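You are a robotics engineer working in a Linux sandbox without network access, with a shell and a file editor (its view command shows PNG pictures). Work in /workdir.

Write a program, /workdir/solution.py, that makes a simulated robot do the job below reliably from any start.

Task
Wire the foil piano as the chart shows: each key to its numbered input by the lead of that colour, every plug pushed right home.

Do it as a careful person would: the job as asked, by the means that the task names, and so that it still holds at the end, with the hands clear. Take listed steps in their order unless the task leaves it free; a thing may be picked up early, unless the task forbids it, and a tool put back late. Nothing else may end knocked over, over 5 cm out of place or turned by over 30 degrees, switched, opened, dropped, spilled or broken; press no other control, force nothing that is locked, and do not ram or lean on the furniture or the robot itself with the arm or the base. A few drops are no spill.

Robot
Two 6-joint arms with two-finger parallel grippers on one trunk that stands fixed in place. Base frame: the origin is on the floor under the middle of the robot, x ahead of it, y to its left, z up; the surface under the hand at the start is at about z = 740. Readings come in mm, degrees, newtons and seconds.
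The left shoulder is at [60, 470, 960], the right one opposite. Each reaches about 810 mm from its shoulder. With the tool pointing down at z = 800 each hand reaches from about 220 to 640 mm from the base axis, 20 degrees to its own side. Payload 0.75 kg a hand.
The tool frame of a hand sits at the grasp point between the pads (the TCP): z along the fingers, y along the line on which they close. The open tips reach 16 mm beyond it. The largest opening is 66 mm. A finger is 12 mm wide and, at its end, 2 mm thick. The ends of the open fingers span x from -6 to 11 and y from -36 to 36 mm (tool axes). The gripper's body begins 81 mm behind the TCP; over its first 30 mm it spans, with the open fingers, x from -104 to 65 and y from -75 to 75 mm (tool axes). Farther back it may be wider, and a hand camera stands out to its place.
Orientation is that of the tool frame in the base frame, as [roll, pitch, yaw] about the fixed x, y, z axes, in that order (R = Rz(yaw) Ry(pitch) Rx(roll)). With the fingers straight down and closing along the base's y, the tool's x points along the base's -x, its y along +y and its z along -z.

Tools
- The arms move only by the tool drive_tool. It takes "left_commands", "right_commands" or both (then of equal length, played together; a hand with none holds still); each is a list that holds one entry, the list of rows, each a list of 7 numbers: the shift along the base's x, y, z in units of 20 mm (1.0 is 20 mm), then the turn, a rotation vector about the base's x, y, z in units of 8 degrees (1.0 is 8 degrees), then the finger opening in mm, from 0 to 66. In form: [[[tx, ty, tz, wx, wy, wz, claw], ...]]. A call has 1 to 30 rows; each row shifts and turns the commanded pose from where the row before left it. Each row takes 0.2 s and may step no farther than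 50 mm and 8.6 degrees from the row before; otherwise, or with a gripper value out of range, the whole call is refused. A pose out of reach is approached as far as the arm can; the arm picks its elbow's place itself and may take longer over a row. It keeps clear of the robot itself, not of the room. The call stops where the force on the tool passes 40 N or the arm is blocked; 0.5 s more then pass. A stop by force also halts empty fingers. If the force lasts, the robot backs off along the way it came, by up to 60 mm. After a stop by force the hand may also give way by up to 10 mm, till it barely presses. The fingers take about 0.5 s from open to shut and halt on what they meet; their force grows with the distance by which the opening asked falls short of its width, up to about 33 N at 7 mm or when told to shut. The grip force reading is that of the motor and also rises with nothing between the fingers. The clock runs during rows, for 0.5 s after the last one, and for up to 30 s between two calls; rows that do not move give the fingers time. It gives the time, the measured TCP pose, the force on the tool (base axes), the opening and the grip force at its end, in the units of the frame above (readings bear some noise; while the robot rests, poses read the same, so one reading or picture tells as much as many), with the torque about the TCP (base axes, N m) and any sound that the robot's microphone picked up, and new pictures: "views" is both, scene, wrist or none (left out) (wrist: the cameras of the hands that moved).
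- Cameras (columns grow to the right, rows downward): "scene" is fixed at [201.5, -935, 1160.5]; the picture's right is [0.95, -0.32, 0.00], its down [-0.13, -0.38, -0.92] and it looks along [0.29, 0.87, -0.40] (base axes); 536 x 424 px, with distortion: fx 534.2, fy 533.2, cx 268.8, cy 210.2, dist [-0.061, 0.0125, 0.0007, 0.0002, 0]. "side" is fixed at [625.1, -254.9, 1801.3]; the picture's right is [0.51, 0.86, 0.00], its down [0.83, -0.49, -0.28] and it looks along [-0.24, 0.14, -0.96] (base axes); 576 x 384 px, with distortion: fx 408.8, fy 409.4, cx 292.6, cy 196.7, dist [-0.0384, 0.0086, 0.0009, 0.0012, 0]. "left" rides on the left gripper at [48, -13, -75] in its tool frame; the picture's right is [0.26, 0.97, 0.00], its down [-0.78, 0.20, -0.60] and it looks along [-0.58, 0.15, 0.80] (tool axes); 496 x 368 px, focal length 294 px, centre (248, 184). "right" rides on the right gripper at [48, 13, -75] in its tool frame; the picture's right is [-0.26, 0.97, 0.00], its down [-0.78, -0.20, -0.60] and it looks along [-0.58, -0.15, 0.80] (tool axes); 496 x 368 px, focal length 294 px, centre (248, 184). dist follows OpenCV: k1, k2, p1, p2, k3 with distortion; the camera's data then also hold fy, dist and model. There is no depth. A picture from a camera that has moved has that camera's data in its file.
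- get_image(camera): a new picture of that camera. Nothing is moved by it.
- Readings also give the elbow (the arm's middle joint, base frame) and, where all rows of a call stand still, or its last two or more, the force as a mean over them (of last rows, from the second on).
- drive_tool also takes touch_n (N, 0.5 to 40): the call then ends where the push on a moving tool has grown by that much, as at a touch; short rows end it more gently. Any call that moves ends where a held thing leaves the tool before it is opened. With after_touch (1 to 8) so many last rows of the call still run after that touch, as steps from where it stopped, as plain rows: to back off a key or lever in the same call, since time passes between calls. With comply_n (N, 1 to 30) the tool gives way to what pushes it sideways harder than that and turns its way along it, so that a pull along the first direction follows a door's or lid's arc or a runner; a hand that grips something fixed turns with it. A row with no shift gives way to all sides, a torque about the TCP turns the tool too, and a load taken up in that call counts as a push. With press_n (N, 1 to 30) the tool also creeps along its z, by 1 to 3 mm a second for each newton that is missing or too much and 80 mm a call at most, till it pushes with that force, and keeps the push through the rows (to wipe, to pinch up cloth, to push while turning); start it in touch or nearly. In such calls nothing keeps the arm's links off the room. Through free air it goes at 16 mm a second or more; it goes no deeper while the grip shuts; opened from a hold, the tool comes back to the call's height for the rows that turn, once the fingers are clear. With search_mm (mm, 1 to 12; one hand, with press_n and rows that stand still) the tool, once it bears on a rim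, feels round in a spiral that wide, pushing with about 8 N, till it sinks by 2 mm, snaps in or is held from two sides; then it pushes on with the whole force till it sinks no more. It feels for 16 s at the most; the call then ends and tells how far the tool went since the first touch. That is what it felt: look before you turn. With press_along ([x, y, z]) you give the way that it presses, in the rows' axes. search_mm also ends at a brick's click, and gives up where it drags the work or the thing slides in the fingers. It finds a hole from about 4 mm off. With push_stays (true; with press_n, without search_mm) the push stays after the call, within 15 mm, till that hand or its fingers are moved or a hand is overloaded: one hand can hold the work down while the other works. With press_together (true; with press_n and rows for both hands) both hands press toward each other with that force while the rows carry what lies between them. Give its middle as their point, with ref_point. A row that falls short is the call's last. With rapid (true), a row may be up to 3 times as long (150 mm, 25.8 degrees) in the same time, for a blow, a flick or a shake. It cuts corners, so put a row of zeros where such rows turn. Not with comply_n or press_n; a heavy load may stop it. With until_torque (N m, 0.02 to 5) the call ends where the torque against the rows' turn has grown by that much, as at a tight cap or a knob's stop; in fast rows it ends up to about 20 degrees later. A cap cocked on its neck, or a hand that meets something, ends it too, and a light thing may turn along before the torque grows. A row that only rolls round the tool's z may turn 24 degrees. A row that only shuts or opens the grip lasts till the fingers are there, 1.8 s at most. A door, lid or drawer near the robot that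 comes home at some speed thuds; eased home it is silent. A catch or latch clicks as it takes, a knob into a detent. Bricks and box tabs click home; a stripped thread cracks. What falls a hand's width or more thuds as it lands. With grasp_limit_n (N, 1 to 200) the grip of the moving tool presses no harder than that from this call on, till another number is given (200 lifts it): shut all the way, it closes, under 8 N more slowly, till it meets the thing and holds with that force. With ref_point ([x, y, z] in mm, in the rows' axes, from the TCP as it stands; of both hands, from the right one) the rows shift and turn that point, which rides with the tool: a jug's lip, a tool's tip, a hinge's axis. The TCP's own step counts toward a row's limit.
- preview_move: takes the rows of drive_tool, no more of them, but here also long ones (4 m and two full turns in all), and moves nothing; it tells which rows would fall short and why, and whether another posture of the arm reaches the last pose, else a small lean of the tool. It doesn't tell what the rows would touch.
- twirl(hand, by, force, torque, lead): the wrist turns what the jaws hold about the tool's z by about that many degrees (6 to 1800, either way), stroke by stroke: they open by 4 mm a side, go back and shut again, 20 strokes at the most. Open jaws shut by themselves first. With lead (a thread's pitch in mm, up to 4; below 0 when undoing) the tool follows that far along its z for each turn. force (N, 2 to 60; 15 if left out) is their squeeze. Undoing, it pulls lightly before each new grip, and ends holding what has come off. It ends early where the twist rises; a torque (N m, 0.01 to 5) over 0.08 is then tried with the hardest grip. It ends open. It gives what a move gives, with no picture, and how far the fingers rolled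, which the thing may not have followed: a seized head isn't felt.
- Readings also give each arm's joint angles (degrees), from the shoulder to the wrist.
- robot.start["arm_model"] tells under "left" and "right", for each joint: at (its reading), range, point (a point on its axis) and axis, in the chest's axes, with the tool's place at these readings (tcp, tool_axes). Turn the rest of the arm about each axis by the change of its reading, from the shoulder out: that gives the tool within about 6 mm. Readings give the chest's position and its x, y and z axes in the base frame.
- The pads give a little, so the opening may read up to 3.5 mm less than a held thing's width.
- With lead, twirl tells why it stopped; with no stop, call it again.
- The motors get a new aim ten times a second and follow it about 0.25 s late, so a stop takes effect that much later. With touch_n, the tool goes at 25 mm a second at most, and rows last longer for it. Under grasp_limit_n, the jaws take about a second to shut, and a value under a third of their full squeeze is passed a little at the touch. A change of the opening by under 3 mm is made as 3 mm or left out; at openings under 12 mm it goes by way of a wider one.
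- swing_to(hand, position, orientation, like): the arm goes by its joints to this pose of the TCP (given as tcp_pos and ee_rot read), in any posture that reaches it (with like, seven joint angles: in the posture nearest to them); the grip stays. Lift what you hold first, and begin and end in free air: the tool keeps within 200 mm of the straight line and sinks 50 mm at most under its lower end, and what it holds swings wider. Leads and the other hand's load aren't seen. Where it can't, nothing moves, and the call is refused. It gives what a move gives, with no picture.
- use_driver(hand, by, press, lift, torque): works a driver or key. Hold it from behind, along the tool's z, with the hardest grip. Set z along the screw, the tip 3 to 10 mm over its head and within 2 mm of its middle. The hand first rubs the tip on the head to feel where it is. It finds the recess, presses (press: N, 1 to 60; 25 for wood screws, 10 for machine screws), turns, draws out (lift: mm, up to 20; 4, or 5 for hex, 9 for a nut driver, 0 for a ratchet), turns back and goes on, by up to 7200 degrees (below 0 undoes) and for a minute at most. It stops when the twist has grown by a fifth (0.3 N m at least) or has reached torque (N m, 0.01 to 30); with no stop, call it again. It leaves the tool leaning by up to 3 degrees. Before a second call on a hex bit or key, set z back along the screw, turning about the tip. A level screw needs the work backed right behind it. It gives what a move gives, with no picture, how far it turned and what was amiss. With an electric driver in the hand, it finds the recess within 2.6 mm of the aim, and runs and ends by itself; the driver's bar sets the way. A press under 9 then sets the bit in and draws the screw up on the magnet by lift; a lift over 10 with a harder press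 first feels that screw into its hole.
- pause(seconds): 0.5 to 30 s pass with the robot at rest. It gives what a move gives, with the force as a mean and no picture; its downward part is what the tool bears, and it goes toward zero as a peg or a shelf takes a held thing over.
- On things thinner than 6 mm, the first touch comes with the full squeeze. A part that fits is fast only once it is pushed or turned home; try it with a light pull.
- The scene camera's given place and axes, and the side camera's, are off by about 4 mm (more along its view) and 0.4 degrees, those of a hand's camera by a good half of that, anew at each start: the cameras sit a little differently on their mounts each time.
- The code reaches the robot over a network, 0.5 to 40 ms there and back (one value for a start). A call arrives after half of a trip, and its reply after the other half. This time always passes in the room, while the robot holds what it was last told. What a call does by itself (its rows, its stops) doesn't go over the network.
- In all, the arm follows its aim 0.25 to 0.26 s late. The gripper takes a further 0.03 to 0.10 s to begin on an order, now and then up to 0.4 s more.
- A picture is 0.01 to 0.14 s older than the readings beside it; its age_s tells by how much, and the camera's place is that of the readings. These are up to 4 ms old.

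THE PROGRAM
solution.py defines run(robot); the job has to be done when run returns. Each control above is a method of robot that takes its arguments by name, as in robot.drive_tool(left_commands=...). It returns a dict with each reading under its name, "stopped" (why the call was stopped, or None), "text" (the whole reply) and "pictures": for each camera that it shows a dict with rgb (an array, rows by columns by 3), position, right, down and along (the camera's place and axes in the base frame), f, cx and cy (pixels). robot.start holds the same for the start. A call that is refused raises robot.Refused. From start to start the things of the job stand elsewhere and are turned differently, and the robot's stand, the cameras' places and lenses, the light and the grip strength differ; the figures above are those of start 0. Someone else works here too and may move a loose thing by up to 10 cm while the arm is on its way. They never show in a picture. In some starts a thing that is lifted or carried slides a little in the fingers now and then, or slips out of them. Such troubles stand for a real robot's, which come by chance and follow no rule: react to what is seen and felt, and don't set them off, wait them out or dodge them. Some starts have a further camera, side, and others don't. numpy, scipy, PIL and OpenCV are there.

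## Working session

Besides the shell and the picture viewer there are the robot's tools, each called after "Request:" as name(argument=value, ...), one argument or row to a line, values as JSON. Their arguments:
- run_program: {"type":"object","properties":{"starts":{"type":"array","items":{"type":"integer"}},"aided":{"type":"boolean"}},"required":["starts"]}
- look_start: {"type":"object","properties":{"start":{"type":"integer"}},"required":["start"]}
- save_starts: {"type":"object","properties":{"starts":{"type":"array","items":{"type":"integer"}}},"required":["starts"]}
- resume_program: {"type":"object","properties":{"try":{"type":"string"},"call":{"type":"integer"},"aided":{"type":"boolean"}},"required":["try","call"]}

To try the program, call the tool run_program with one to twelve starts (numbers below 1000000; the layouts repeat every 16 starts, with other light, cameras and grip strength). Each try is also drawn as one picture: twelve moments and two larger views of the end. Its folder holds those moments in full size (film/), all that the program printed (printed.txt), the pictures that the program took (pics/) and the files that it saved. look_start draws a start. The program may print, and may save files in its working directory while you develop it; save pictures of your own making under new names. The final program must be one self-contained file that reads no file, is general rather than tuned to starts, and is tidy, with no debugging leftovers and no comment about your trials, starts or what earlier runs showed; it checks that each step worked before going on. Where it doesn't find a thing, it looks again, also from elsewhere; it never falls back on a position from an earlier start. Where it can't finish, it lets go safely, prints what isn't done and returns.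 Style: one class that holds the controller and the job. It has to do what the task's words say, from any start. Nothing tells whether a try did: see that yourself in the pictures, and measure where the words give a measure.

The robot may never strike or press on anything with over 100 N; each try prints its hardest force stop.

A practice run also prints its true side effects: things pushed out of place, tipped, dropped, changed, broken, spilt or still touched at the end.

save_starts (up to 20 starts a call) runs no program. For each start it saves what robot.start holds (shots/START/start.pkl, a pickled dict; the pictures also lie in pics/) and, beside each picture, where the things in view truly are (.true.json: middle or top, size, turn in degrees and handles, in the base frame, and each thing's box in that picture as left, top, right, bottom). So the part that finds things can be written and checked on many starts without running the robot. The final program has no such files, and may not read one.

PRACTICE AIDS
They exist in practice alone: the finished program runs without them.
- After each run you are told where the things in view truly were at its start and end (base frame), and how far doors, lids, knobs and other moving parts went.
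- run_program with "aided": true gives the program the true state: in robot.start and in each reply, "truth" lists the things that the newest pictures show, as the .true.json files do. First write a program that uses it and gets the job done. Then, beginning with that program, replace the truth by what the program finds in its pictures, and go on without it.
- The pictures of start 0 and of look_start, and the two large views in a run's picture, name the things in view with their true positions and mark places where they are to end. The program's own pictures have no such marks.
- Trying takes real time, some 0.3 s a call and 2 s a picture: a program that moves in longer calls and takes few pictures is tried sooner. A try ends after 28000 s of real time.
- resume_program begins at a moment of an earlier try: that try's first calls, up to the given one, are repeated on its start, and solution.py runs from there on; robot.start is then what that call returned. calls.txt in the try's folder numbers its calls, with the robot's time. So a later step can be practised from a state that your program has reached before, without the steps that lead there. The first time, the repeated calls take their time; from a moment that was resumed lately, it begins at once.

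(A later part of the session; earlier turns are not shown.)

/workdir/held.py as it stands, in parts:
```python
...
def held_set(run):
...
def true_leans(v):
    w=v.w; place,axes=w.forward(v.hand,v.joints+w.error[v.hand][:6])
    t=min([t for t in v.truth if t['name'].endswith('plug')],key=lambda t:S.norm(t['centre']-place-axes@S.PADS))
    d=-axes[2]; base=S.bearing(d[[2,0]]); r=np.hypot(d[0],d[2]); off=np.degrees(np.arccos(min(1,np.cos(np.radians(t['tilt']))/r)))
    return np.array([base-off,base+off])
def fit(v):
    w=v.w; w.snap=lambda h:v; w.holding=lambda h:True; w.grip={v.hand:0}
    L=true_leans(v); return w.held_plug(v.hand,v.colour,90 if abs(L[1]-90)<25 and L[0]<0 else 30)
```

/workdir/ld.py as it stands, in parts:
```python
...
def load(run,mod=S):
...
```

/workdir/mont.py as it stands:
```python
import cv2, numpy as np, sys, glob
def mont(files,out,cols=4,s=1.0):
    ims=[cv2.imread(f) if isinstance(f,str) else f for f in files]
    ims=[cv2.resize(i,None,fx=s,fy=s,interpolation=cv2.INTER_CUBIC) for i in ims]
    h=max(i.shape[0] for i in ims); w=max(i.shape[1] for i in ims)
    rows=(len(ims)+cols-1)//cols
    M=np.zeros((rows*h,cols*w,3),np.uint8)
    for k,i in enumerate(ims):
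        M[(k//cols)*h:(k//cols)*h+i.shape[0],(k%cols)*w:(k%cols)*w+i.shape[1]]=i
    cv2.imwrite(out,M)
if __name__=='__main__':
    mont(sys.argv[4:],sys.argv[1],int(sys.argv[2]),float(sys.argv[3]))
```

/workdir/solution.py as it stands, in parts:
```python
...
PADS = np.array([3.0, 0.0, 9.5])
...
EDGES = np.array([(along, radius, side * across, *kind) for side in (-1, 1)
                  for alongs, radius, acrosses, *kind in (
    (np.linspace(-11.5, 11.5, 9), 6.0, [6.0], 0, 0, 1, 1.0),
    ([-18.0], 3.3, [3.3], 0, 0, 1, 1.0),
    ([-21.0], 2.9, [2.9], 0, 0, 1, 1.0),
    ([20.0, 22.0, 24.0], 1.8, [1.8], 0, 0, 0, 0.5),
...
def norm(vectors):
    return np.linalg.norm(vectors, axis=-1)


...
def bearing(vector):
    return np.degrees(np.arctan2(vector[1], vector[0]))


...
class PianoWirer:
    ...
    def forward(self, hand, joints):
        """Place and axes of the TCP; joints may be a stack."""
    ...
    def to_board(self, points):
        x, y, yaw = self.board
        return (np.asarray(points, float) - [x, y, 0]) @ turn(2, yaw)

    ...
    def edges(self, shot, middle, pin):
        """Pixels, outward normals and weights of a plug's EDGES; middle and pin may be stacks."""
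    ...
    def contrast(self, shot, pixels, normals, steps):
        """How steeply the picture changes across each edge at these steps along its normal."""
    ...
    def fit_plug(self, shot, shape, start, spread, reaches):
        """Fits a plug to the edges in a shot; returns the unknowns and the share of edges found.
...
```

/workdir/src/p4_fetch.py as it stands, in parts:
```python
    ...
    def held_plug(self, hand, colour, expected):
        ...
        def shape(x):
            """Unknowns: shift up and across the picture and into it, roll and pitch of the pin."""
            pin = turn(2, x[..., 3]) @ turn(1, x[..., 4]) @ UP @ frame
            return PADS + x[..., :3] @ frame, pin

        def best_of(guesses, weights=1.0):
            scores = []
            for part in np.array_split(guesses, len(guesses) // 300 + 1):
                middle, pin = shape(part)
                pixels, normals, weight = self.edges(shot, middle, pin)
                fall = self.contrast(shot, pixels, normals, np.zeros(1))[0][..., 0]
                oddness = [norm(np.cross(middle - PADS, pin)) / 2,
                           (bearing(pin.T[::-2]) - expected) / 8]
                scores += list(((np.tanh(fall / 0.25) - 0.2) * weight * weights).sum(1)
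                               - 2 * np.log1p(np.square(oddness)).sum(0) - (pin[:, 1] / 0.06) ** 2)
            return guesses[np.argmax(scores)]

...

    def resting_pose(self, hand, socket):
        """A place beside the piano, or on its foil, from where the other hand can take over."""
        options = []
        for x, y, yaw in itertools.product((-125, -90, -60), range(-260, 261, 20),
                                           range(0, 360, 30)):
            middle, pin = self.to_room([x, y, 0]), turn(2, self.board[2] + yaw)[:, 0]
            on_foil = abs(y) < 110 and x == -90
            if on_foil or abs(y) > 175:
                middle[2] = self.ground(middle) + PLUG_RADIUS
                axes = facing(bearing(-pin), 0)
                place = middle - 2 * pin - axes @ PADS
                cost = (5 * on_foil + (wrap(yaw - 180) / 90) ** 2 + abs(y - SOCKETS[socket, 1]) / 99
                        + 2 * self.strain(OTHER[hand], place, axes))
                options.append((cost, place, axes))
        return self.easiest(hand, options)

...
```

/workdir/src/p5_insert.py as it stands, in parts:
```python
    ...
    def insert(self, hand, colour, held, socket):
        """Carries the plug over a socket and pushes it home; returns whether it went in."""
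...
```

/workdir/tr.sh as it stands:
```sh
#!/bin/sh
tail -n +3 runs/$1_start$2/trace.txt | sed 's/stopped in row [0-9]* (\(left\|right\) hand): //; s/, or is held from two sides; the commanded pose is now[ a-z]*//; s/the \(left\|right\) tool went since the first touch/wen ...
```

```bash
cd /workdir; cat >> t16.py <<'EOF'
print('----')
# per-trial intercept
T=[];
for d in D:
    if T and T[-1][-1] is d[5]: T[-1].append(d[4])
    else: T.append([d[4]])
T=[t for t in T if len(t)>2]
X=np.vstack([np.array([c[0] for c in t])-np.mean([c[0] for c in t],0) for t in T]); Y=np.vstack([np.array([c[1] for c in t])-np.mean([c[1] for c in t],0) for t in T])
for i in range(6):
    k=X[:,i]@Y[:,i]/(X[:,i]@X[:,i]); print(i,'K',round(k,1),'rms',Y[:,i].std().round(2),'res',(Y[:,i]-k*X[:,i]).std().round(2),'full',np.linalg.lstsq(X,Y[:,i],rcond=None)[0].round())
EOF
python t16.py | sed -n '/----/,$p'; ./tr.sh 016 11 | sed 's/ op 1[01]\.[0-9]//' | grep -v "examined\|swivel end\|push.*[^0-9]$" | head -70
```

```text
----
0 K 68.9 rms 0.27 res 0.22 full [ 70.  -5.  -6.   7.  -6. -17.]
1 K 201.4 rms 2.67 res 0.67 full [-17. 169.  87.  28. -39.  39.]
2 K 244.8 rms 1.69 res 0.75 full [ -5.  48. 134.  31.  56.   9.]
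3 K 45.2 rms 0.33 res 0.19 full [17.  3. 15. 36. -2. 21.]
4 K 63.6 rms 0.5 res 0.3 full [-10. -25.  61.   3.  67.  -1.]
5 K 2.5 rms 0.04 res 0.04 full [-1.  1. -3.  2. -3.  3.]
51/14 t104 --- trial right G gain 0.8
55/15 t116 hover r q 0.76 lean 35.5 mid [-0.1 -1.8 9.3] yaw -30 | err [-20.2 8.2 -2.4] tilt 4 true 74
59/15 t122 base tip [-1.5 2.6 3.4] rot [0.3 0.2 0.4] F [0.5 0.5 1. ]
60/15 t123 lowered tip [0.2 -0.4 -11.1] rot [0.4 -0. 0.1] F [-0.2 1.3 1.2]
62/16 t125 push8 tip [-0.1 -3.3 -16.9] rot [-0.5 0.4 0. ] F [1.3 1.1 8.6] net [0.8 1.1 7.2] | [18.5 -10.2 10.8] tilt 71
64/17 t127 push13 tip [1.7 -3.3 -18.8] rot [-0.1 0.5 -0.5] F [1.3 1.8 13.7] net [1.6 0.6 12.1] | [19.6 -11. 8.8] tilt 78
66/18 t128 eased tip [4.6 -2.8 -17. ] rot [-0.1 -0.7 -0.1] F [0. -1. 0.4]
67/18 t130 eased tip [3.7 -3.2 -18.3] rot [-0.2 -0.3 0.1] F [-0.5 0.7 0.7]
67/18 t130 RESULT 0.8 False
70/18 t135 --- trial right F gain 0.8
73/19 t139 hover r q 0.74 lean 35.3 mid [-0.5 -1.5 7.9] yaw -30 | err [-15.9 8.3 -1.5] tilt 1 true 78
106/23 t200 --- trial right 4 gain 0.0
110/24 t211 hover r q 0.89 lean 36.1 mid [4.4 -1. 10.9] yaw 10 | err [-18.1 3.3 -4.9] tilt 7 true 56
117/24 t222 base tip [1.3 1.1 6. ] rot [0.5 -0.4 0.2] F [-0.9 -0.1 0.6]
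118/24 t224 lowered tip [-0.1 -0.2 -11.3] rot [0.2 0.1 0.1] F [-0.8 -1.1 3. ]
120/25 t226 push8 tip [-2. -3.3 -19.3] rot [-0.3 0.7 -0.6] F [2.1 0.5 8.5] net [3. 0.7 7.4] | [16.1 -7. 12. ] tilt 66
122/26 t227 eased tip [-0.4 -0.4 -18.5] rot [-0.1 -0.1 0.4] F [0.5 1.9 0.2]
123/26 t229 eased tip [0.6 -0.6 -18.2] rot [-0. -0.5 0.4] F [0.4 1.3 0.5]
123/26 t229 RESULT 0.0 False
127/26 t236 --- trial right E gain 0.8
130/27 t241 hover r q 0.74 lean 38.4 mid [3.1 -1.3 8.7] yaw -20 | err [-12.4 11.5 -3.8] tilt 3 true 65
130/27 t241 track [6] [-6.9 3.9 0.7 0.6] res 0.4
134/27 t247 base tip [-1.4 0.2 2.1] rot [0. 0.2 0.4] F [-0.5 -0.9 1.5]
135/27 t248 lowered tip [0.3 0.4 -10.6] rot [0.3 -0.1 -0.3] F [-0.2 -2. 0.6]
137/28 t250 push8 tip [-0.9 -0.8 -17.8] rot [0. 0.5 -0.3] F [1.1 -0.2 5.7] net [0.2 0.7 5.5] | [4.2 -8.5 11.8] tilt 66
139/29 t252 eased tip [0.3 -2. -16.7] rot [-0.4 -0. -0.1] F [0.2 -0.8 1.1]
140/29 t254 eased tip [0.9 -2.1 -17.6] rot [-0.4 -0. 0.2] F [-0.6 3.3 1.3]
140/29 t254 RESULT 0.8 False
143/29 t259 --- trial right 5 gain 0.8
146/30 t262 hover r q 0.66 lean 41.4 mid [2.4 -1.5 8.9] yaw -30 | err [-16.6 -4.7 -3.6] tilt 3 true 65
153/30 t272 base tip [-1.1 -0.3 2.2] rot [-0.2 -0.1 0.3] F [-0.1 -2.4 0.4]
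154/30 t274 lowered tip [-0.8 -1.8 -11.1] rot [-0.5 -0. -0.2] F [-0.5 -2.6 0.8]
156/31 t276 push8 tip [-1.4 -0.9 -16.7] rot [0.5 0.5 -0.3] F [0.7 1.9 8. ] net [0.1 4. 7.3] | [15.1 4.4 13. ] tilt 65
158/32 t277 push13 tip [-0.8 -0.8 -17. ] rot [0.4 0.4 -0.2] F [-1.3 -2.7 16. ] net [-0.8 -0.9 14.2] | [14.1 4.2 12. ] tilt 65
160/33 t279 push16 tip [-0.7 -0.8 -17. ] rot [0.3 0.4 -0. ] F [-0.1 -3.5 18.8] net [-0.6 -1.1 18.2] | [14.1 4.2 12. ] tilt 65
162/34 t281 push18 tip [-0.6 -0.9 -16.9] rot [0.1 0.1 -0.1] F [1.3 -1. 17.8] net [1.4 0.7 17. ] | [14.1 4.2 12. ] tilt 65
164/35 t283 push20 tip [-0.5 -1.1 -17. ] rot [-0.4 -0. 0.4] F [0.8 -4.2 21.1] net [0.6 0.1 19.9] | [14. 5.2 12. ] tilt 66
166/36 t284 eased tip [-0.4 -2.9 -15.6] rot [-0.9 -0.8 0.1] F [-0.2 0.1 1.4]
167/36 t286 eased tip [0.5 -1.5 -16.5] rot [-0.3 -0.6 0. ] F [-1. 3. 2.8]
167/36 t286 RESULT 0.8 False
170/36 t291 --- trial right 3 gain 0.0
170/36 t291 --- trial right F gain 0.8
173/37 t295 hover r q 0.74 lean 40.7 mid [2.5 -1.6 7.4] yaw -31 | err [-11.8 6.5 -3.3] tilt 0 true 66
173/37 t295 track [7] [-4.8 0.1 -0. 0.5] res 0.2
180/37 t305 base tip [-0.3 0.9 4.2] rot [0.4 -0.2 -0.2] F [-0.1 1.6 0.8]
181/37 t306 lowered tip [-1.2 0.4 -12.4] rot [0.2 0.2 0.5] F [0.2 1. 0.5]
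183/38 t308 push8 tip [-0.7 -0.7 -14.5] rot [0.1 0.1 0.4] F [-1. 2. 10.6] net [0.2 2. 10.7] | [6. -7.8 14.8] tilt 67
185/39 t310 push13 tip [-1.3 -0.3 -15.5] rot [0.1 0.2 0.3] F [-1.5 -0.4 14.1] net [-0.1 -0.9 13.3] | [5.8 -6.8 12.8] tilt 67
187/40 t311 push16 tip [-1. -0.6 -16. ] rot [-0.2 0.1 -0.2] F [-0.1 0.4 18.1] net [-0.3 -0.2 16.7] | [5.8 -6.8 12.8] tilt 66
189/41 t313 push18 tip [-1. -0.7 -16. ] rot [-0. 0.1 -0.5] F [0.8 -1.1 20.2] net [0.3 -1. 19.7] | [5.8 -6.8 12.8] tilt 66
191/42 t315 push20 tip [-1.2 -0.7 -16.1] rot [0. 0.2 -0.3] F [-0.3 1.7 21.5] net [-0.5 1.6 21.3] | [5.8 -6.8 12.8] tilt 66
193/43 t317 push22 tip [-1.2 -0.8 -16.1] rot [0. 0.2 -0.1] F [-1.1 1. 22.9] net [-0.9 -0.2 22.2] | [5.8 -6.8 12.8] tilt 66
195/44 t318 eased tip [-1. -0.8 -14.1] rot [-0.1 -1.1 0.7] F [-0.6 0.7 0.3]
196/44 t320 eased tip [-2.2 -0.5 -15.1] rot [-0. -0.4 0.5] F [0. 0.7 -0.4]
196/44 t320 RESULT 0.8 False
199/44 t325 --- trial right G gain 0.8
202/45 t329 hover r q 0.68 lean 43.7 mid [1.6 -1.8 9.2] yaw -41 | err [-12.3 4.7 -3.8] tilt 3 true 66
202/45 t329 track [8] [-4.9 0.3 -0.3 0.4] res 0.2
209/45 t339 base tip [0.7 -0.2 3. ] rot [-0. -0.2 0. ] F [0.4 1. 0.7]
210/45 t340 lowered tip [0. 0.4 -12.6] rot [0.1 0. 0.1] F [-0.1 -0.9 0.3]
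212/46 t342 push8 tip [-0.4 -0.4 -14.7] rot [0.1 0.3 -0. ] F [1.2 0.4 10.5] net [1.5 0.4 9. ] | [6.4 -5.3 14.8] tilt 64
214/47 t344 push13 tip [-0. -0.5 -15.2] rot [-0. 0.3 0.1] F [1.1 -0.8 17.3] net [0. -1.4 15.8] | [6.4 -5.3 13.8] tilt 64
216/48 t346 push16 tip [0.2 -0.5 -15.2] rot [0.1 0. -0.2] F [0.1 0.7 16.7] net [-0. 0.4 16.4] | [6.4 -5.3 13.8] tilt 63
218/49 t347 push18 tip [0.2 -0.5 -15.3] rot [0.1 -0.1 -0.3] F [0.4 0.9 18.8] net [0.7 1.1 17.8] | [6.4 -5.3 13.8] tilt 63
220/50 t349 push20 tip [0.1 -0.4 -15.6] rot [0.1 -0.1 -0.3] F [-0.6 -0.9 22.3] net [0.1 -1.5 20.4] | [6.4 -5.3 13.8] tilt 63
222/51 t351 push22 tip [-0.2 -0.6 -15.8] rot [-0.3 0. 0.1] F [0.8 1.6 24.9] net [0.4 0.2 22.7] | [6.4 -5.3 12.8] tilt 63
224/52 t353 eased tip [1.7 -0.4 -12.6] rot [-0.2 -1.2 0.2] F [0.2 0.1 0.1]
225/52 t354 eased tip [1.8 0.9 -13.3] rot [0.2 -0.4 0.4] F [-0.6 2.2 -0.1]
225/52 t354 RESULT 0.8 False
228/52 t360 --- trial right 4 gain 0.0
```

```bash
cd /workdir; cat > t17.py <<'EOF'
import re,sys,glob
for f in sorted(glob.glob('runs/%s_start*/trace.txt'%sys.argv[1])):
    print(f); out=''; seen=set()
    for l in open(f):
        l=re.sub(r' +',' ',l).replace('[ ','[').replace(' ]',']')
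        if '--- trial' in l:
            if out: print(out)
            out=' '.join(l.split()[4:])+': '
        elif ' lowered ' in l or ' searched ' in l: out+=l.split()[2][0].upper()+re.search(r'tip \[\S+ \S+ (\S+)\]',l).group(1)+' '
        elif ' push' in l and '|' in l:
            n=re.search(r'net \[(\S+) (\S+) (\S+)\] \| \[\S+ \S+ (\S+)\] tilt (\d+)',l).groups()
            out+='(%.0f,%.0f,%.0f d%.0f t%s) '%(float(n[0]),float(n[1]),float(n[2]),23.9-float(n[3]),n[4])
        elif 'RESULT' in l: out+=l.split()[-1]
    print(out)
EOF
python t17.py 016 | grep -v "t[67][0-9]"
```

```text
runs/016_start11/trace.txt
right F gain 0.8: 
right 3 gain 0.0: 
runs/016_start14/trace.txt
right G gain 0.8: L-2.5 S-10.7 (-1,-0,7 d8 t1) (4,3,9 d8 t1) (2,0,13 d12 t2) True
right F gain 0.8: L-5.8 (3,2,6 d3 t0) (4,4,9 d7 t0) (1,1,15 d13 t0) True
right 4 gain 0.0: L-2.9 S-10.3 (2,2,4 d7 t1) (7,4,11 d8 t1) (8,4,16 d8 t2) (8,5,18 d9 t2) (10,6,18 d11 t3) (11,7,22 d12 t3) True
right E gain 0.8: L-2.5 S-10.2 (1,-0,12 d8 t1) (3,2,12 d8 t1) (2,2,13 d12 t1) True
right 5 gain 0.8: L-1.7 S-9. (4,3,-0 d6 t3) (2,0,16 d7 t3) (0,0,16 d8 t2) (0,1,18 d8 t3) (1,-0,19 d8 t3) (2,1,21 d8 t3) False
right 3 gain 0.0: L-2.6 S-8.7 (4,3,3 d6 t2) (8,8,12 d7 t2) (9,9,16 d8 t2) (9,8,18 d8 t2) (10,9,18 d12 t3) True
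right F gain 0.8: L-2. S-9.2 (2,-0,0 d5 t1) (3,5,14 d8 t1) (-0,1,14 d12 t1) True
runs/016_start3/trace.txt
right G gain 0.8: L-1.9 S-10.3 (2,2,11 d8 t0) (-1,-0,14 d8 t0) (5,4,8 d12 t0) True
right F gain 0.8: L-1.5 S-10. (5,1,10 d8 t2) (-0,-1,14 d8 t2) (3,2,16 d10 t2) (-1,-1,16 d10 t2) (1,2,19 d11 t2) (0,-0,21 d11 t2) False
right 4 gain 0.0: L-5.5 (7,6,6 d3 t2) (9,7,12 d6 t6) (9,8,19 d6 t6) (8,8,17 d6 t6) (10,9,21 d6 t6) (10,9,21 d6 t6) False
right E gain 0.8: L-5.5 (5,4,5 d3 t3) (2,1,9 d7 t2) (1,2,16 d8 t3) (-0,-1,18 d8 t3) (-0,-0,20 d8 t3) (3,4,19 d12 t2) True
right 5 gain 0.8: L-5.8 (3,2,6 d3 t2) (4,2,11 d7 t2) (-0,-1,17 d8 t2) (0,1,19 d8 t3) (-1,-1,19 d8 t2) (5,4,18 d12 t3) True
right 3 gain 0.0: L-6.5 (5,5,3 d5 t2) (9,8,14 d7 t2) (8,7,17 d8 t3) (10,10,18 d8 t3) (10,10,21 d8 t4) (12,10,19 d8 t4) False
right F gain 0.8: 
right G gain 0.8: 
runs/016_start6/trace.txt
left C gain 0.8: L-3.3 S-10. (7,-1,6 d8 t2) (1,0,14 d9 t1) (4,-3,11 d12 t1) True
left D gain 0.8: L-7.9 (6,-6,5 d6 t0) (1,0,11 d8 t1) (3,-4,11 d12 t1) True
left 2 gain 0.0: L-1.5 S-8.7 (2,-2,1 d6 t1) (5,-5,14 d9 t1) (9,-7,14 d12 t2) True
left E gain 0.8: L-5. (4,-4,6 d3 t1) (2,-3,11 d8 t1) (3,-3,12 d12 t1) True
left 1 gain 0.8: L-1.8 S-8.5 (4,-4,1 d6 t0) (5,-4,11 d12 t0) True
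left 3 gain 0.0: L-2.9 S-9.9 (0,-0,5 d7 t0) (3,-2,11 d8 t0) (7,-6,12 d12 t1) True
left D gain 0.8: L-7.1 (4,-4,4 d6 t3) (3,-1,11 d7 t2) (0,-0,16 d8 t3) (1,-0,18 d8 t3) (0,-1,20 d8 t3) (4,-3,18 d12 t2) True
left C gain 0.8: L-1.9 S-8.3 (1,-1,2 d6 t4) (2,-2,14 d7 t3) (-1,1,17 d8 t3) (-0,-1,18 d8 t3) (-0,2,21 d8 t3) (2,-3,22 d9 t3) False
runs/016_start7/trace.txt
right G gain 0.8: L-5.5 (5,3,2 d5 t0) (3,1,11 d8 t1) (4,3,11 d12 t1) True
right F gain 0.8: L-3.6 (3,2,5 d-1 t1) (6,4,7 d4 t5) (0,-1,17 d6 t5) (0,0,17 d6 t5) (2,-0,18 d7 t4) (2,3,21 d7 t4) False
right 4 gain 0.0: L-8. (6,3,4 d5 t5) (11,7,14 d6 t6) (11,6,17 d6 t7) (9,6,17 d6 t7) (11,7,19 d6 t7) (11,8,20 d6 t7) False
right E gain 0.8: L-6.1 (3,3,4 d3 t1) (1,1,12 d7 t2) (1,1,17 d8 t2) (-0,-0,17 d9 t2) (2,2,18 d12 t2) True
right 5 gain 0.8: L-1.8 S-10. (5,3,6 d7 t1) (-1,-0,10 d8 t1) (4,2,14 d9 t1) (3,1,15 d12 t1) True
right 3 gain 0.0: L-5. (5,4,6 d3 t1) (12,8,12 d6 t4) (12,10,18 d6 t5) (13,9,17 d6 t5) (12,9,20 d6 t5) (12,10,20 d6 t6) False
right F gain 0.8: 
right G gain 0.8: L-2. S-10.2 (2,0,2 d7 t2) 
runs/016_start9/trace.txt
left C gain 0.8: L-5.8 (3,-2,5 d3 t2) (4,-3,11 d8 t2) (3,-2,13 d12 t2) True
left D gain 0.8: L-7. (3,-3,5 d6 t2) (3,-3,11 d12 t1) True
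left 2 gain 0.0: L-5.5 (1,1,8 d3 t2) (2,-1,15 d6 t4) (1,0,16 d6 t4) (2,-1,20 d6 t4) (2,-2,20 d6 t4) (2,-1,24 d7 t4) False
left E gain 0.8: L-6. (5,-5,3 d5 t2) (-0,2,16 d10 t2) (1,-2,13 d12 t2) True
left 1 gain 0.8: L-4.7 (6,-4,6 d2 t3) (1,-0,14 d6 t4) (-1,-0,16 d7 t4) (1,-0,18 d7 t4) (-0,1,20 d7 t4) (1,-0,21 d8 t3) False
left 3 gain 0.0: L-2.5 S-9.9 (1,0,1 d7 t1) (8,-3,15 d12 t2) True
left D gain 0.8: L-6. (4,-4,4 d6 t1) (4,-3,11 d12 t1) True
left C gain 0.8: L-4.7 (6,-4,4 d4 t1) (2,-1,12 d8 t1) (3,-2,12 d12 t1) True
left 2 gain 0.0: L-6.2 (7,-6,5 d6 t3) (8,-8,16 d7 t3) (8,-7,17 d7 t3) (8,-7,18 d7 t3) (10,-9,20 d7 t3) (11,-9,22 d7 t4) False
left C gain 0.8: L-6.5 
```

```bash
cd /workdir; cat held.py t12.py t13.py; python - <<'EOF'
import sys; sys.path.insert(0,'/workdir')
from ld import *
w,V=load('016_start11'); v=V[15]; print([t for t in v.truth if 'purple plug' in t['name']]); print(v.file)
EOF
```

```text
from ld import *
def true_pin(t):
    a,y=np.radians(t['tilt']),np.radians(t['yaw']+90); return np.array([np.sin(a)*np.cos(y),np.sin(a)*np.sin(y),-np.cos(a)])
def held_set(run):
    w,V=load(run); out=[]
    for v in V:
        if v.grip==0 and 10<v.opening<13 and v.truth:
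            place,axes=w.forward(v.hand,v.joints+w.error[v.hand][:6])
            T=[t for t in v.truth if t['name'].endswith('plug')]
            if not T: continue
            t=min(T,key=lambda t:S.norm(t['centre']-place-axes@S.PADS))
            if S.norm(t['centre']-place-axes@S.PADS)>22: continue
            v.pin=axes.T@true_pin(t); v.lean=S.bearing(v.pin[[2,0]]); v.colour=t['name'].split()[0]; v.mid=axes.T@(t['centre']-place)-2*v.pin; v.w=w; v.run=run
            out.append(v)
    return out
if __name__=='__main__':
    H=held_set('013_start1'); print(len(H))
    print(' '.join('%d:%s%s %.0f/%.0f'%(v.n,v.hand[0],v.colour[0],v.lean,np.degrees(np.arcsin(v.pin[1]))) for v in H))
def true_leans(v):
    w=v.w; place,axes=w.forward(v.hand,v.joints+w.error[v.hand][:6])
    t=min([t for t in v.truth if t['name'].endswith('plug')],key=lambda t:S.norm(t['centre']-place-axes@S.PADS))
    d=-axes[2]; base=S.bearing(d[[2,0]]); r=np.hypot(d[0],d[2]); off=np.degrees(np.arccos(min(1,np.cos(np.radians(t['tilt']))/r)))
    return np.array([base-off,base+off])
def fit(v):
    w=v.w; w.snap=lambda h:v; w.holding=lambda h:True; w.grip={v.hand:0}
    L=true_leans(v); return w.held_plug(v.hand,v.colour,90 if abs(L[1]-90)<25 and L[0]<0 else 30)
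from held import *
import time
H=[v for r in sys.argv[1:] for v in held_set(r)]; E=[]; t0=time.time()
for v in H:
    p=fit(v); L=true_leans(v)
    if p is None: print('%d:%s%s NONE'%(v.n,v.hand[0],v.colour[0]),end=' | '); continue
    l=L[np.argmin(abs(L-p.lean))]; E.append([l,p.lean-l])
    print('%d:%s%s %.0f%+.0f q%.0f'%(v.n,v.hand[0],v.colour[0],l,p.lean-l,p.quality*10),end=' | ')
E=np.array(E); print('\n',(time.time()-t0)/len(H))
for a,b in((0,45),(45,75),(75,130)):
    e=E[(E[:,0]>a)&(E[:,0]<b),1]; print(a,b,len(e),np.percentile(e,[0,10,50,90,100]))
from held import *
H={v.n:v for v in held_set(sys.argv[1])}; ims=[]
for n in map(int,sys.argv[2:]):
    v=H[n]; w=v.w; p=fit(v); e=w.eye_on_tool(v.hand)
    if p is None: p=NS(middle=S.PADS,pin=S.UP,lean=-99)
    o=over(w,v,e,p.middle,p.pin,None,k=3,half=92)[:,140:-140].copy(); cv2.putText(o,'%d %.0f %s'%(n,p.lean,true_leans(v).round()),(5,20),0,.6,(0,255,0))
    ims+=[o]; print(n,p.middle,p.pin,v.opening)
mont(ims,'v/a.png',6)
[{'name': 'purple plug', 'centre': [281.0, -264.0, 746.0], 'size': [12.0, 12.0, 51.0], 'yaw': 133.0, 'tilt': 90, 'foot_top_z': [739.0, 753.0]}, {'name': 'purple plug', 'centre': [379.0, -179.0, 826.0], 'size': [12.0, 12.0, 51.0], 'yaw': 58.0, 'tilt': 74, 'foot_top_z': [812.0, 839.0]}]
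/workdir/runs/016_start11/pics/071_right.png
```

```bash
cd /workdir; python - <<'EOF'
p='src/p4_fetch.py'; s=open(p).read()
a=s.index("        def best_of(guesses"); b=s.index("    def resting_pose")
s=s[:a]+'''        def scores(guesses, weights=1.0):
            middle, pin = shape(guesses)
            pixels, normals, weight = self.edges(shot, middle, pin)
            fall = self.contrast(shot, pixels, normals, np.zeros(1))[0][..., 0]
            return (((np.tanh(fall / 0.25) - 0.2) * weight * weights).sum(1) - (pin[:, 1] / 0.06) ** 2
                    - 2 * np.log1p((norm(np.cross(middle - PADS, pin)) / 2) ** 2))

        def best_of(guesses, weights=1.0):
            parts = np.array_split(guesses, len(guesses) // 300 + 1)
            return guesses[np.argmax(np.concatenate([scores(part, weights) for part in parts]))]

        def grid(centre, *steps):
            return centre + np.array(list(itertools.product(
                *(np.arange(-count, count + 1) * step for count, step in steps))))

        x = best_of(grid([0, 0, 0, 0, 90], (1, 5), (8, 0.3), (0, 0), (14, 0.8), (2, 24)),
                    EDGES[:, 3] == 0)
        finds = []
        for pitch in range(20, 160, 14):
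            guesses = grid([-3, x[1], 0, x[3], pitch], (30, 0.5), (0, 0), (1, 3), (0, 0), (1, 5))
            guesses[:, 1] += (guesses[:, 0] - x[0]) * np.tan(np.radians(x[3]))
            guess = best_of(grid(best_of(guesses), (1, .25), (1, .2), (2, 1), (1, .6), (1, 2)))
            finds.append(self.fit_plug(shot, shape, guess, np.array([1, 1, 1, 2, 5]), (1.6, 1.2)))
        middles, pins = shape(np.array([x for x, _ in finds]))
        self.finds = [(bearing(p[::-2]), q, sc, m) for p, m, (_, q), sc in zip(pins, middles, finds, scores(np.array([x for x, _ in finds])))]
        return None

'''+s[b:]
open('/tmp/p4x.py','w').write(s)
EOF
cat src/p[0-3]_*.py /tmp/p4x.py src/p5*.py > solution.py
cat > t18.py <<'EOF'
from held import *
from multiprocessing import Pool
import os
def job(r):
    out=[]
    for v in held_set(r):
        w=v.w; place,axes=w.forward(v.hand,v.joints+w.error[v.hand][:6])
        t=min([t for t in v.truth if t['name'].endswith('plug')],key=lambda t:S.norm(t['centre']-place-axes@S.PADS))
        L=true_leans(v)
        if t['tilt']>40: L=np.array([L[np.argmin(abs(L-v.lean))]]*2)
        insock=t['foot_top_z'][0]<(793 if w.to_board(t['centre'])[0]>30 else 781) and t['tilt']<20
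        if insock and v.n%4: continue
        fit(v); out.append((r,v.n,v.hand,v.colour,L,insock,w.finds))
    return out
if __name__=='__main__':
    R=[os.path.basename(d) for k in sys.argv[1:] for d in sorted(glob.glob('runs/%s*'%k))]
    with Pool(2) as p: O=sum(p.map(job,R,1),[])
    pickle.dump(O,open('/tmp/finds.pkl','wb')); print(len(O))
EOF
time OMP_NUM_THREADS=1 python t18.py 013 015 016
```

```text
309
real	1m36.120s
user	2m59.811s
sys	0m0.620s
```

```bash
cd /workdir; cat > t19.py <<'EOF'
import pickle,numpy as np
O=pickle.load(open('/tmp/finds.pkl','rb')); M=[];E=[]
for r,n,h,c,L,ins,F in O:
    if ins: continue
    F=np.array([f[:3] for f in F]); err=abs(F[:,:1]-L).min(1)
    sc=F[:,2]; b=np.argmax(sc); l=L[np.argmin(abs(L-F[b,0]))]
    good=err<14
    m=(sc[good].max() if good.any() else -99)-(sc[~good].max())
    M.append(m); E.append((l,F[b,0]-l))
    if m<2.5: print(r,n,h[0],c,L.round(),'best %.0f q%.2f s%.1f'%tuple(F[b]),'margin %.1f'%m, 'good',F[good][np.argmax(sc[good])].round(1) if good.any() else None,'bad',F[~good][np.argmax(sc[~good])].round(1))
print(len(M),np.percentile(M,[1,5,10,25,50]))
E=np.array(E)
for a,b in((0,45),(45,75),(75,130)):
    e=E[(E[:,0]>a)&(E[:,0]<b),1]; print(a,b,len(e),np.percentile(e,[0,10,25,50,75,90,100]).round(1))
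EOF
python t19.py
```

```text
013_start1 42 l purple [75. 75.] best 78 q1.00 s29.9 margin 2.2 good [77.6  1.  29.9] bad [60.1  1.  27.7]
013_start1 47 l purple [75. 75.] best 72 q1.00 s28.9 margin 1.1 good [72.4  1.  28.9] bad [92.7  1.  27.8]
013_start1 56 l purple [76. 76.] best 70 q1.00 s29.4 margin 2.1 good [70.   1.  29.4] bad [60.4  1.  27.3]
013_start1 77 l yellow [82. 82.] best 71 q1.00 s28.9 margin 0.5 good [71.4  1.  28.9] bad [56.4  1.  28.3]
013_start1 81 l yellow [-88. -88.] best 95 q0.92 s25.8 margin -124.8 good None bad [94.9  0.9 25.8]
013_start1 94 r blue [103. 103.] best 93 q0.68 s14.1 margin 0.5 good [92.8  0.7 14.1] bad [84.1  0.7 13.6]
013_start1 95 r blue [102. 102.] best 104 q0.84 s17.4 margin 1.0 good [104.2   0.8  17.4] bad [45.2  0.8 16.4]
013_start1 96 r blue [102. 102.] best 43 q0.84 s15.3 margin -1.7 good [98.5  0.8 13.6] bad [43.1  0.8 15.3]
013_start1 97 r blue [107. 107.] best 98 q0.84 s18.4 margin 0.1 good [98.3  0.8 18.4] bad [81.3  0.9 18.3]
013_start1 112 r blue [90. 90.] best 92 q0.92 s26.0 margin 1.6 good [92.   0.9 26. ] bad [70.6  0.9 24.4]
013_start1 117 r blue [85. 85.] best 97 q1.00 s28.3 margin 0.8 good [96.5  1.  28.3] bad [68.7  1.  27.5]
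013_start1 118 r blue [71. 71.] best -15 q0.74 s7.5 margin -5.6 good [63.2  0.4  1.9] bad [-15.2   0.7   7.5]
013_start1 119 r blue [71. 71.] best 85 q0.76 s13.8 margin -7.5 good [66.6  0.6  6.3] bad [85.2  0.8 13.8]
013_start1 120 r blue [72. 72.] best 116 q0.76 s12.6 margin -4.1 good [84.1  0.5  8.5] bad [116.3   0.8  12.6]
013_start1 121 r blue [-13.  -5.] best 107 q0.76 s14.2 margin -0.5 good [-7.7  0.8 13.7] bad [107.3   0.8  14.2]
013_start1 122 r blue [169. 169.] best -3 q0.76 s11.2 margin -110.2 good None bad [-2.6  0.8 11.2]
013_start1 123 r blue [169. 169.] best 7 q0.74 s12.7 margin -111.7 good None bad [ 6.9  0.7 12.7]
013_start1 141 l red [75. 75.] best 74 q0.95 s25.1 margin 1.2 good [74.3  0.9 25.1] bad [59.4  1.  23.9]
013_start1 152 l red [89. 89.] best 89 q0.95 s27.3 margin 2.0 good [89.3  0.9 27.3] bad [64.9  1.  25.4]
013_start1 153 l red [132. 132.] best 4 q0.71 s15.4 margin -21.4 good [123.6   0.5  -6. ] bad [ 4.4  0.7 15.4]
013_start1 156 l red [-95. -95.] best 97 q0.97 s29.7 margin -128.7 good None bad [97.1  1.  29.7]
013_start1 160 l red [-60. -60.] best 107 q1.00 s28.7 margin -127.7 good None bad [106.9   1.   28.7]
013_start1 161 l red [-86. -86.] best 113 q0.68 s11.7 margin -110.7 good None bad [112.5   0.7  11.7]
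013_start1 182 l green [70. 70.] best 68 q0.95 s24.7 margin 0.3 good [68.   0.9 24.7] bad [84.7  0.9 24.4]
013_start1 204 l green [-70. -70.] best 76 q1.00 s30.6 margin -129.6 good None bad [75.8  1.  30.6]
013_start1 208 l green [-57. -57.] best 84 q1.00 s28.0 margin -127.0 good None bad [83.7  1.  28. ]
015_start1 42 l yellow [90. 90.] best 99 q0.95 s27.0 margin 1.3 good [99.4  0.9 27. ] bad [68.5  1.  25.6]
015_start11 44 r yellow [73. 73.] best 73 q1.00 s25.6 margin 2.4 good [73.2  1.  25.6] bad [56.3  1.  23.1]
015_start14 57 r purple [-86. -86.] best 96 q1.00 s25.7 margin -124.7 good None bad [95.9  1.  25.7]
015_start3 52 r purple [-47. -47.] best 29 q1.00 s26.3 margin -125.3 good None bad [29.2  1.  26.3]
015_start5 35 l yellow [91. 91.] best 101 q0.97 s27.5 margin 2.1 good [100.6   1.   27.5] bad [67.6  0.9 25.4]
015_start5 36 l yellow [92. 92.] best 96 q0.92 s22.3 margin 2.4 good [96.4  0.9 22.3] bad [74.6  0.9 20. ]
015_start6 58 l yellow [-92. -92.] best 91 q0.92 s25.9 margin -124.9 good None bad [90.8  0.9 25.9]
015_start7 34 l yellow [91. 91.] best 91 q1.00 s31.7 margin 1.4 good [91.1  1.  31.7] bad [66.5  1.  30.3]
015_start9 59 l yellow [89. 89.] best 92 q0.95 s26.1 margin 1.6 good [91.6  0.9 26.1] bad [71.   1.  24.5]
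016_start11 22 r purple [-66. -66.] best 51 q0.97 s21.6 margin -120.6 good None bad [50.8  1.  21.6]
016_start11 23 r purple [-8. -8.] best 61 q0.92 s22.2 margin -14.4 good [4.1 0.6 7.7] bad [61.1  0.9 22.2]
016_start11 24 r purple [-27. -27.] best 85 q0.97 s30.8 margin -129.8 good None bad [85.4  1.  30.8]
016_start11 25 r purple [-13. -13.] best 86 q0.95 s29.0 margin -21.6 good [-14.5   0.8   7.4] bad [85.8  0.9 29. ]
016_start11 26 r purple [-31. -31.] best 84 q0.97 s23.4 margin -122.4 good None bad [83.8  1.  23.4]
016_start11 27 r purple [-29. -29.] best 103 q0.97 s27.5 margin -126.5 good None bad [103.2   1.   27.5]
016_start11 28 r purple [-24. -24.] best 103 q0.95 s22.8 margin -121.8 good None bad [103.3   0.9  22.8]
016_start11 29 r purple [-28. -28.] best 91 q0.87 s21.5 margin -120.5 good None bad [91.1  0.9 21.5]
016_start11 30 r purple [-27. -27.] best 108 q0.82 s21.5 margin -13.3 good [-17.3   0.7   8.2] bad [108.4   0.8  21.5]
016_start11 31 r purple [-21. -21.] best 104 q0.92 s21.9 margin -12.6 good [-17.4   0.8   9.3] bad [104.1   0.9  21.9]
016_start11 32 r purple [-24. -24.] best 99 q0.97 s19.9 margin -118.9 good None bad [99.1  1.  19.9]
016_start11 33 r purple [-24. -24.] best 111 q0.84 s20.6 margin -119.6 good None bad [111.4   0.8  20.6]
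016_start11 34 r purple [-24. -24.] best 100 q0.95 s21.0 margin -120.0 good None bad [99.9  0.9 21. ]
016_start11 35 r purple [-24. -24.] best 100 q0.95 s19.9 margin -118.9 good None bad [100.1   0.9  19.9]
016_start11 36 r purple [-25. -25.] best 97 q0.95 s18.2 margin -117.2 good None bad [96.7  0.9 18.2]
016_start11 37 r purple [-25. -25.] best 99 q0.92 s23.3 margin -122.3 good None bad [99.1  0.9 23.3]
016_start11 38 r purple [-26. -26.] best 96 q0.95 s19.8 margin -118.8 good None bad [95.9  0.9 19.8]
016_start11 39 r purple [-26. -26.] best 100 q0.92 s22.3 margin -121.3 good None bad [100.3   0.9  22.3]
016_start11 40 r purple [-27. -27.] best 97 q0.95 s21.3 margin -16.4 good [-15.5   0.8   4.9] bad [96.6  0.9 21.3]
016_start11 41 r purple [-25. -25.] best 109 q0.89 s22.6 margin -121.6 good None bad [108.6   0.9  22.6]
016_start11 42 r purple [-25. -25.] best 110 q0.84 s22.2 margin -121.2 good None bad [109.9   0.8  22.2]
016_start11 43 r purple [-25. -25.] best 110 q0.82 s22.2 margin -11.8 good [-17.4   0.8  10.4] bad [109.6   0.8  22.2]
016_start11 44 r purple [-25. -25.] best 109 q0.82 s21.2 margin -120.2 good None bad [109.1   0.8  21.2]
016_start11 45 r purple [-25. -25.] best 102 q0.89 s15.2 margin -12.6 good [-18.2   0.7   2.5] bad [102.    0.9  15.2]
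016_start11 46 r purple [-19. -19.] best 101 q1.00 s20.0 margin -119.0 good None bad [101.1   1.   20. ]
016_start11 47 r purple [-21. -21.] best 101 q0.95 s20.9 margin -11.6 good [-16.7   0.9   9.4] bad [100.6   0.9  20.9]
016_start11 48 r purple [-21. -21.] best 110 q0.89 s20.7 margin -11.8 good [-17.1   0.8   8.9] bad [109.5   0.9  20.7]
016_start11 49 r purple [-19. -19.] best 109 q0.87 s20.5 margin -10.7 good [-16.7   0.8   9.8] bad [109.2   0.9  20.5]
016_start11 50 r purple [-19. -19.] best 109 q0.97 s21.2 margin -120.2 good None bad [108.5   1.   21.2]
016_start11 51 r purple [-19. -19.] best 108 q0.89 s20.7 margin -11.8 good [-17.7   0.8   8.9] bad [108.3   0.9  20.7]
016_start11 52 r purple [-19. -19.] best 116 q0.89 s20.7 margin -119.7 good None bad [115.8   0.9  20.7]
016_start11 53 r purple [-19. -19.] best 108 q0.87 s21.8 margin -9.4 good [-17.1   0.9  12.3] bad [107.6   0.9  21.8]
016_start11 54 r purple [-19. -19.] best 99 q0.92 s22.6 margin -12.3 good [-17.9   0.8  10.3] bad [98.5  0.9 22.6]
016_start11 55 r purple [-21. -21.] best 107 q0.92 s19.5 margin -15.8 good [-11.    0.7   3.7] bad [107.3   0.9  19.5]
016_start11 56 r purple [-21. -21.] best 115 q0.76 s20.0 margin -8.8 good [-17.5   0.9  11.2] bad [115.    0.8  20. ]
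016_start11 57 r purple [-22. -22.] best 112 q0.84 s21.8 margin -12.7 good [-17.5   0.8   9.1] bad [111.7   0.8  21.8]
016_start11 58 r purple [-22. -22.] best 102 q0.89 s20.2 margin -9.1 good [-17.9   0.9  11.1] bad [102.    0.9  20.2]
016_start11 59 r purple [-22. -22.] best 116 q0.76 s20.0 margin -7.9 good [-17.7   0.9  12.1] bad [115.9   0.8  20. ]
016_start11 60 r purple [-21. -21.] best 104 q0.95 s19.9 margin -14.2 good [-12.7   0.9   5.7] bad [103.8   0.9  19.9]
016_start6 14 l yellow [90. 90.] best 91 q1.00 s29.5 margin 1.8 good [90.8  1.  29.5] bad [66.8  1.  27.7]
252 [-128.19853234 -121.68070541 -118.928594      1.13922662    6.21368267]
0 45 125 [-3.4 -0.8 -0.2  0.7  1.8  2.8  5.9]
45 75 8 [-86.1 -27.4  -2.2  -1.9   3.4  23.2  44.2]
75 130 65 [-59.2  -0.7   0.8   1.3   2.1   6.8  12. ]
```

```bash
cd /workdir; head -12 runs/016_start11/trace.txt | cut -c1-200; python - <<'EOF'
import sys; sys.path.insert(0,'/workdir')
from ld import *
for r in ('016_start11','015_start5','015_start7'):
    w,V=load(r); last=None
    for v in V:
        p=[(t['centre'][:2],t['yaw']) for t in v.truth or [] if 'piano' in t['name']]
        if p and p!=last: print(r,v.n,v.call,p); last=p
raw=pickle.load(open('runs/016_start11/raw.pkl','rb')); w,V=load('016_start11')
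for call,h,kw,r,st,tag in raw:
    if 38<call<53: print(call,len(kw[h+'_commands'][0]),w.to_board(r['tcp_pos']),r['ee_rot'],r['wrist_force'],r['opening'],st and st[:60])
print(w.board)
EOF
```

```text
26/10 t59 x
26/10 t59 x
31/12 t69 examined r q 1.00 at [ -76.6 -220.5  747.1] yaw -152 slope 7 | err [-3.8 -0.2  1.4] tilt 97 true 90
48/13 t101    swivel end [ 3.3 -1.5 -2.6]
51/14 t104 --- trial right G gain 0.8
55/15 t116 hover r q 0.76 lean 35.5 mid [-0.1 -1.8  9.3] op 11.2 yaw -30 | err [-20.2   8.2  -2.4] tilt 4 true 74
59/15 t122       base tip [-1.5  2.6  3.4] rot [0.3 0.2 0.4] F [0.5 0.5 1. ] op 11.2
60/15 t123       lowered tip [  0.2  -0.4 -11.1] rot [ 0.4 -0.   0.1] F [-0.2  1.3  1.2] op 11.2
62/16 t125       push8 tip [ -0.1  -3.3 -16.9] rot [-0.5  0.4  0. ] F [1.3 1.1 8.6] op 11.2 net [0.8 1.1 7.2] |  [ 18.5 -10.2  10.8]  tilt 71
64/17 t127       push13 tip [  1.7  -3.3 -18.8] rot [-0.1  0.5 -0.5] F [ 1.3  1.8 13.7] op 11.2 net [ 1.6  0.6 12.1] |  [ 19.6 -11.    8.8]  tilt 78
64/17 t127       push13 tip [  1.7  -3.3 -18.8] rot [-0.1  0.5 -0.5] F [ 1.3  1.8 13.7] op 11.2 net [ 1.6  0.6 12.1]
66/18 t128       eased tip [  4.6  -2.8 -17. ] rot [-0.1 -0.7 -0.1] F [ 0.  -1.   0.4] op 11.2
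016_start11 0 3 [([396.0, -80.0], -93.0)]
016_start11 14 51 [([386.0, -70.0], -97.0)]
016_start11 23 106 [([383.0, -67.0], -99.0)]
016_start11 33 159 [([384.0, -67.0], -99.0)]
016_start11 37 173 [([383.0, -67.0], -99.0)]
015_start5 0 3 [([436.0, 10.0], -86.0)]
015_start5 35 89 [([435.0, 10.0], -86.0)]
015_start5 36 96 [([422.0, -8.0], -79.0)]
015_start7 0 3 [([421.0, -53.0], -86.0)]
015_start7 51 187 [([420.0, -33.0], -83.0)]
39 5 [-146.1 -123.5  824.7] [174.1, 38.8, -4.7] [0.8, -4.8, -1.1] 10.9 None
40 5 [-152.8 -115.3  800.3] [175.8, 37.1, -2.1] [3.8, -0.5, -0.4] 10.9 None
41 4 [-155.3 -116.6  790.6] [176.0, 37.3, -1.9] [2.8, -1.2, 0.7] 10.9 None
42 4 [-155.5 -117.1  790.7] [175.7, 37.7, -1.6] [1.0, -1.1, 1.2] 10.9 None
43 4 [-155.1 -116.9  790.8] [175.4, 38.1, -1.5] [-1.2, -2.8, 3.9] 10.9 None
44 4 [-154.6 -116.5  790.8] [175.3, 38.4, -1.4] [-2.3, -3.9, 5.4] 10.9 None
45 4 [-153.9 -116.   791. ] [175.3, 38.5, -1.2] [-2.9, -2.9, 4.6] 10.9 None
46 5 [-154.4 -113.   776.2] [177.2, 37.5, -1.2] [-1.9, -0.6, 7.5] 11.2 None
47 3 [-153.7 -112.9  774.5] [177.3, 37.3, -1.3] [-2.3, 0.3, 4.4] 11.9 None
48 18 [-121.2 -118.3  784.1] [175.8, 29.2, -1.6] [-0.3, 0.1, -2.0] 11.9 None
49 3 [-120.1 -117.7  784.6] [176.0, 28.8, -1.5] [0.2, 0.8, -1.0] 11.2 None
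50 6 [-128.5 -119.6  835.5] [175.6, 29.0, -2.1] [1.3, 0.9, -1.9] 11.2 None
52 30 [ -32.1 -110.2  849.1] [-159.4, 7.1, -154.0] [0.8, 0.2, 1.0] 11.2 None
[382.9 -67.5  -1.2]
```

```bash
cd /workdir; python - <<'EOF'
import sys; sys.path.insert(0,'/workdir')
from ld import *
raw=pickle.load(open('runs/016_start11/raw.pkl','rb')); w,V=load('016_start11'); w.board=V[13].board
for call,h,kw,r,st,tag in raw:
    if 31<call<53: print(call,len(kw[h+'_commands'][0]),w.to_board(r['tcp_pos']),r['ee_rot'],r['wrist_force'],r['opening'],r['joint angles'])
mont([V[i].rgb[...,::-1] for i in (12,13,14)]+[v.rgb[...,::-1] for v in load('015_start5')[1][35:38]],'v/a.png',3)
EOF
sed -n 30,52p runs/016_start11/calls.txt | tr '\n' ';'; ls runs/016_start11/film
```

```text
32 5 [ -75.7 -228.4  776. ] [-177.7, -1.3, -151.5] [-0.1, -0.8, 0.7] 25.2 [35.4, 18.0, 0.0, 129.0, -3.8, 34.7, 10.0]
33 4 [ -73.5 -227.2  770. ] [-177.9, -1.3, -151.4] [-0.9, -0.8, 0.9] 25.2 [35.1, 19.3, 0.0, 128.5, -3.5, 33.9, 9.4]
34 5 [ -73.3 -227.6  755.9] [-177.9, -1.4, -151.4] [0.0, 1.0, 0.7] 25.2 [35.1, 21.9, 0.0, 128.4, -3.8, 31.5, 9.7]
35 3 [ -72.6 -227.7  756. ] [-177.8, -1.3, -151.5] [-0.3, 0.0, 0.3] 10.9 [35.0, 21.9, 0.0, 128.4, -3.9, 31.4, 9.9]
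36 8 [ -72.8 -228.1  803.2] [-177.7, -1.5, -152.1] [0.4, 0.9, -3.0] 10.9 [35.1, 13.7, 0.0, 127.8, -3.2, 40.4, 9.6]
38 30 [-153.2 -128.2  825.5] [166.9, 34.4, -17.2] [1.6, -2.1, -1.9] 10.9 [43.7, 28.8, 0.0, 105.2, 22.4, 77.1, -134.4]
39 5 [-159.3 -120.5  824.7] [174.1, 38.8, -4.7] [0.8, -4.8, -1.1] 10.9 [44.3, 30.5, 0.0, 103.7, 24.2, 79.0, -145.0]
40 5 [-166.1 -112.4  800.3] [175.8, 37.1, -2.1] [3.8, -0.5, -0.4] 10.9 [46.2, 32.8, 0.0, 104.4, 24.6, 74.0, -146.7]
41 4 [-168.5 -113.8  790.6] [176.0, 37.3, -1.9] [2.8, -1.2, 0.7] 10.9 [46.3, 34.0, 0.0, 105.0, 25.0, 72.5, -147.6]
42 4 [-168.7 -114.2  790.7] [175.7, 37.7, -1.6] [1.0, -1.1, 1.2] 10.9 [46.3, 34.3, 0.0, 104.6, 24.8, 73.2, -147.8]
43 4 [-168.3 -114.1  790.8] [175.4, 38.1, -1.5] [-1.2, -2.8, 3.9] 10.9 [46.3, 34.7, 0.0, 104.0, 24.7, 73.9, -147.8]
44 4 [-167.8 -113.7  790.8] [175.3, 38.4, -1.4] [-2.3, -3.9, 5.4] 10.9 [46.2, 34.9, 0.0, 103.7, 24.6, 74.2, -147.9]
45 4 [-167.2 -113.2  791. ] [175.3, 38.5, -1.2] [-2.9, -2.9, 4.6] 10.9 [46.2, 35.1, 0.0, 103.4, 24.6, 74.5, -148.0]
46 5 [-167.6 -110.2  776.2] [177.2, 37.5, -1.2] [-1.9, -0.6, 7.5] 11.2 [46.2, 36.3, 0.0, 104.4, 26.0, 70.8, -149.3]
47 3 [-167.  -110.1  774.5] [177.3, 37.3, -1.3] [-2.3, 0.3, 4.4] 11.9 [46.1, 36.4, 0.0, 104.4, 26.0, 70.4, -149.3]
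48 18 [-134.5 -115.1  784.1] [175.8, 29.2, -1.6] [-0.3, 0.1, -2.0] 11.9 [45.2, 33.6, 0.0, 103.2, 19.1, 68.2, -145.5]
49 3 [-133.3 -114.6  784.6] [176.0, 28.8, -1.5] [0.2, 0.8, -1.0] 11.2 [45.2, 33.4, 0.0, 103.2, 19.0, 68.0, -145.4]
50 6 [-141.8 -116.5  835.5] [175.6, 29.0, -2.1] [1.3, 0.9, -1.9] 11.2 [45.8, 26.1, 0.0, 104.1, 18.6, 74.2, -142.2]
52 30 [ -45.4 -106.4  849.1] [-159.4, 7.1, -154.0] [0.8, 0.2, 1.0] 11.2 [55.6, 23.9, 0.0, 101.9, -24.4, 61.1, 44.1]
30 69.4 s drive_tool;31 69.4 s get_image;32 71.4 s drive_tool;33 72.7 s drive_tool;34 74.6 s drive_tool;35 75.9 s drive_tool;36 78.0 s drive_tool;37 78.1 s get_image;38 85.0 s drive_tool;39 86.5 s drive_tool;40 88.0 s drive_tool;41 89.3 s drive_tool;42 90.7 s drive_tool;43 92.0 s drive_tool;44 93.3 s drive_tool;45 94.6 s drive_tool;46 96.2 s drive_tool;47 97.3 s drive_tool;48 101.5 s drive_tool;49 102.6 s drive_tool;50 104.3 s drive_tool;51 104.3 s get_image;52 111.2 s drive_tool;00_0s.png
01_26s.png
02_48s.png
03_78s.png
04_101s.png
05_125s.png
06_157s.png
07_185s.png
08_233s.png
09_288s.png
10_338s.png
11_400s.png
```

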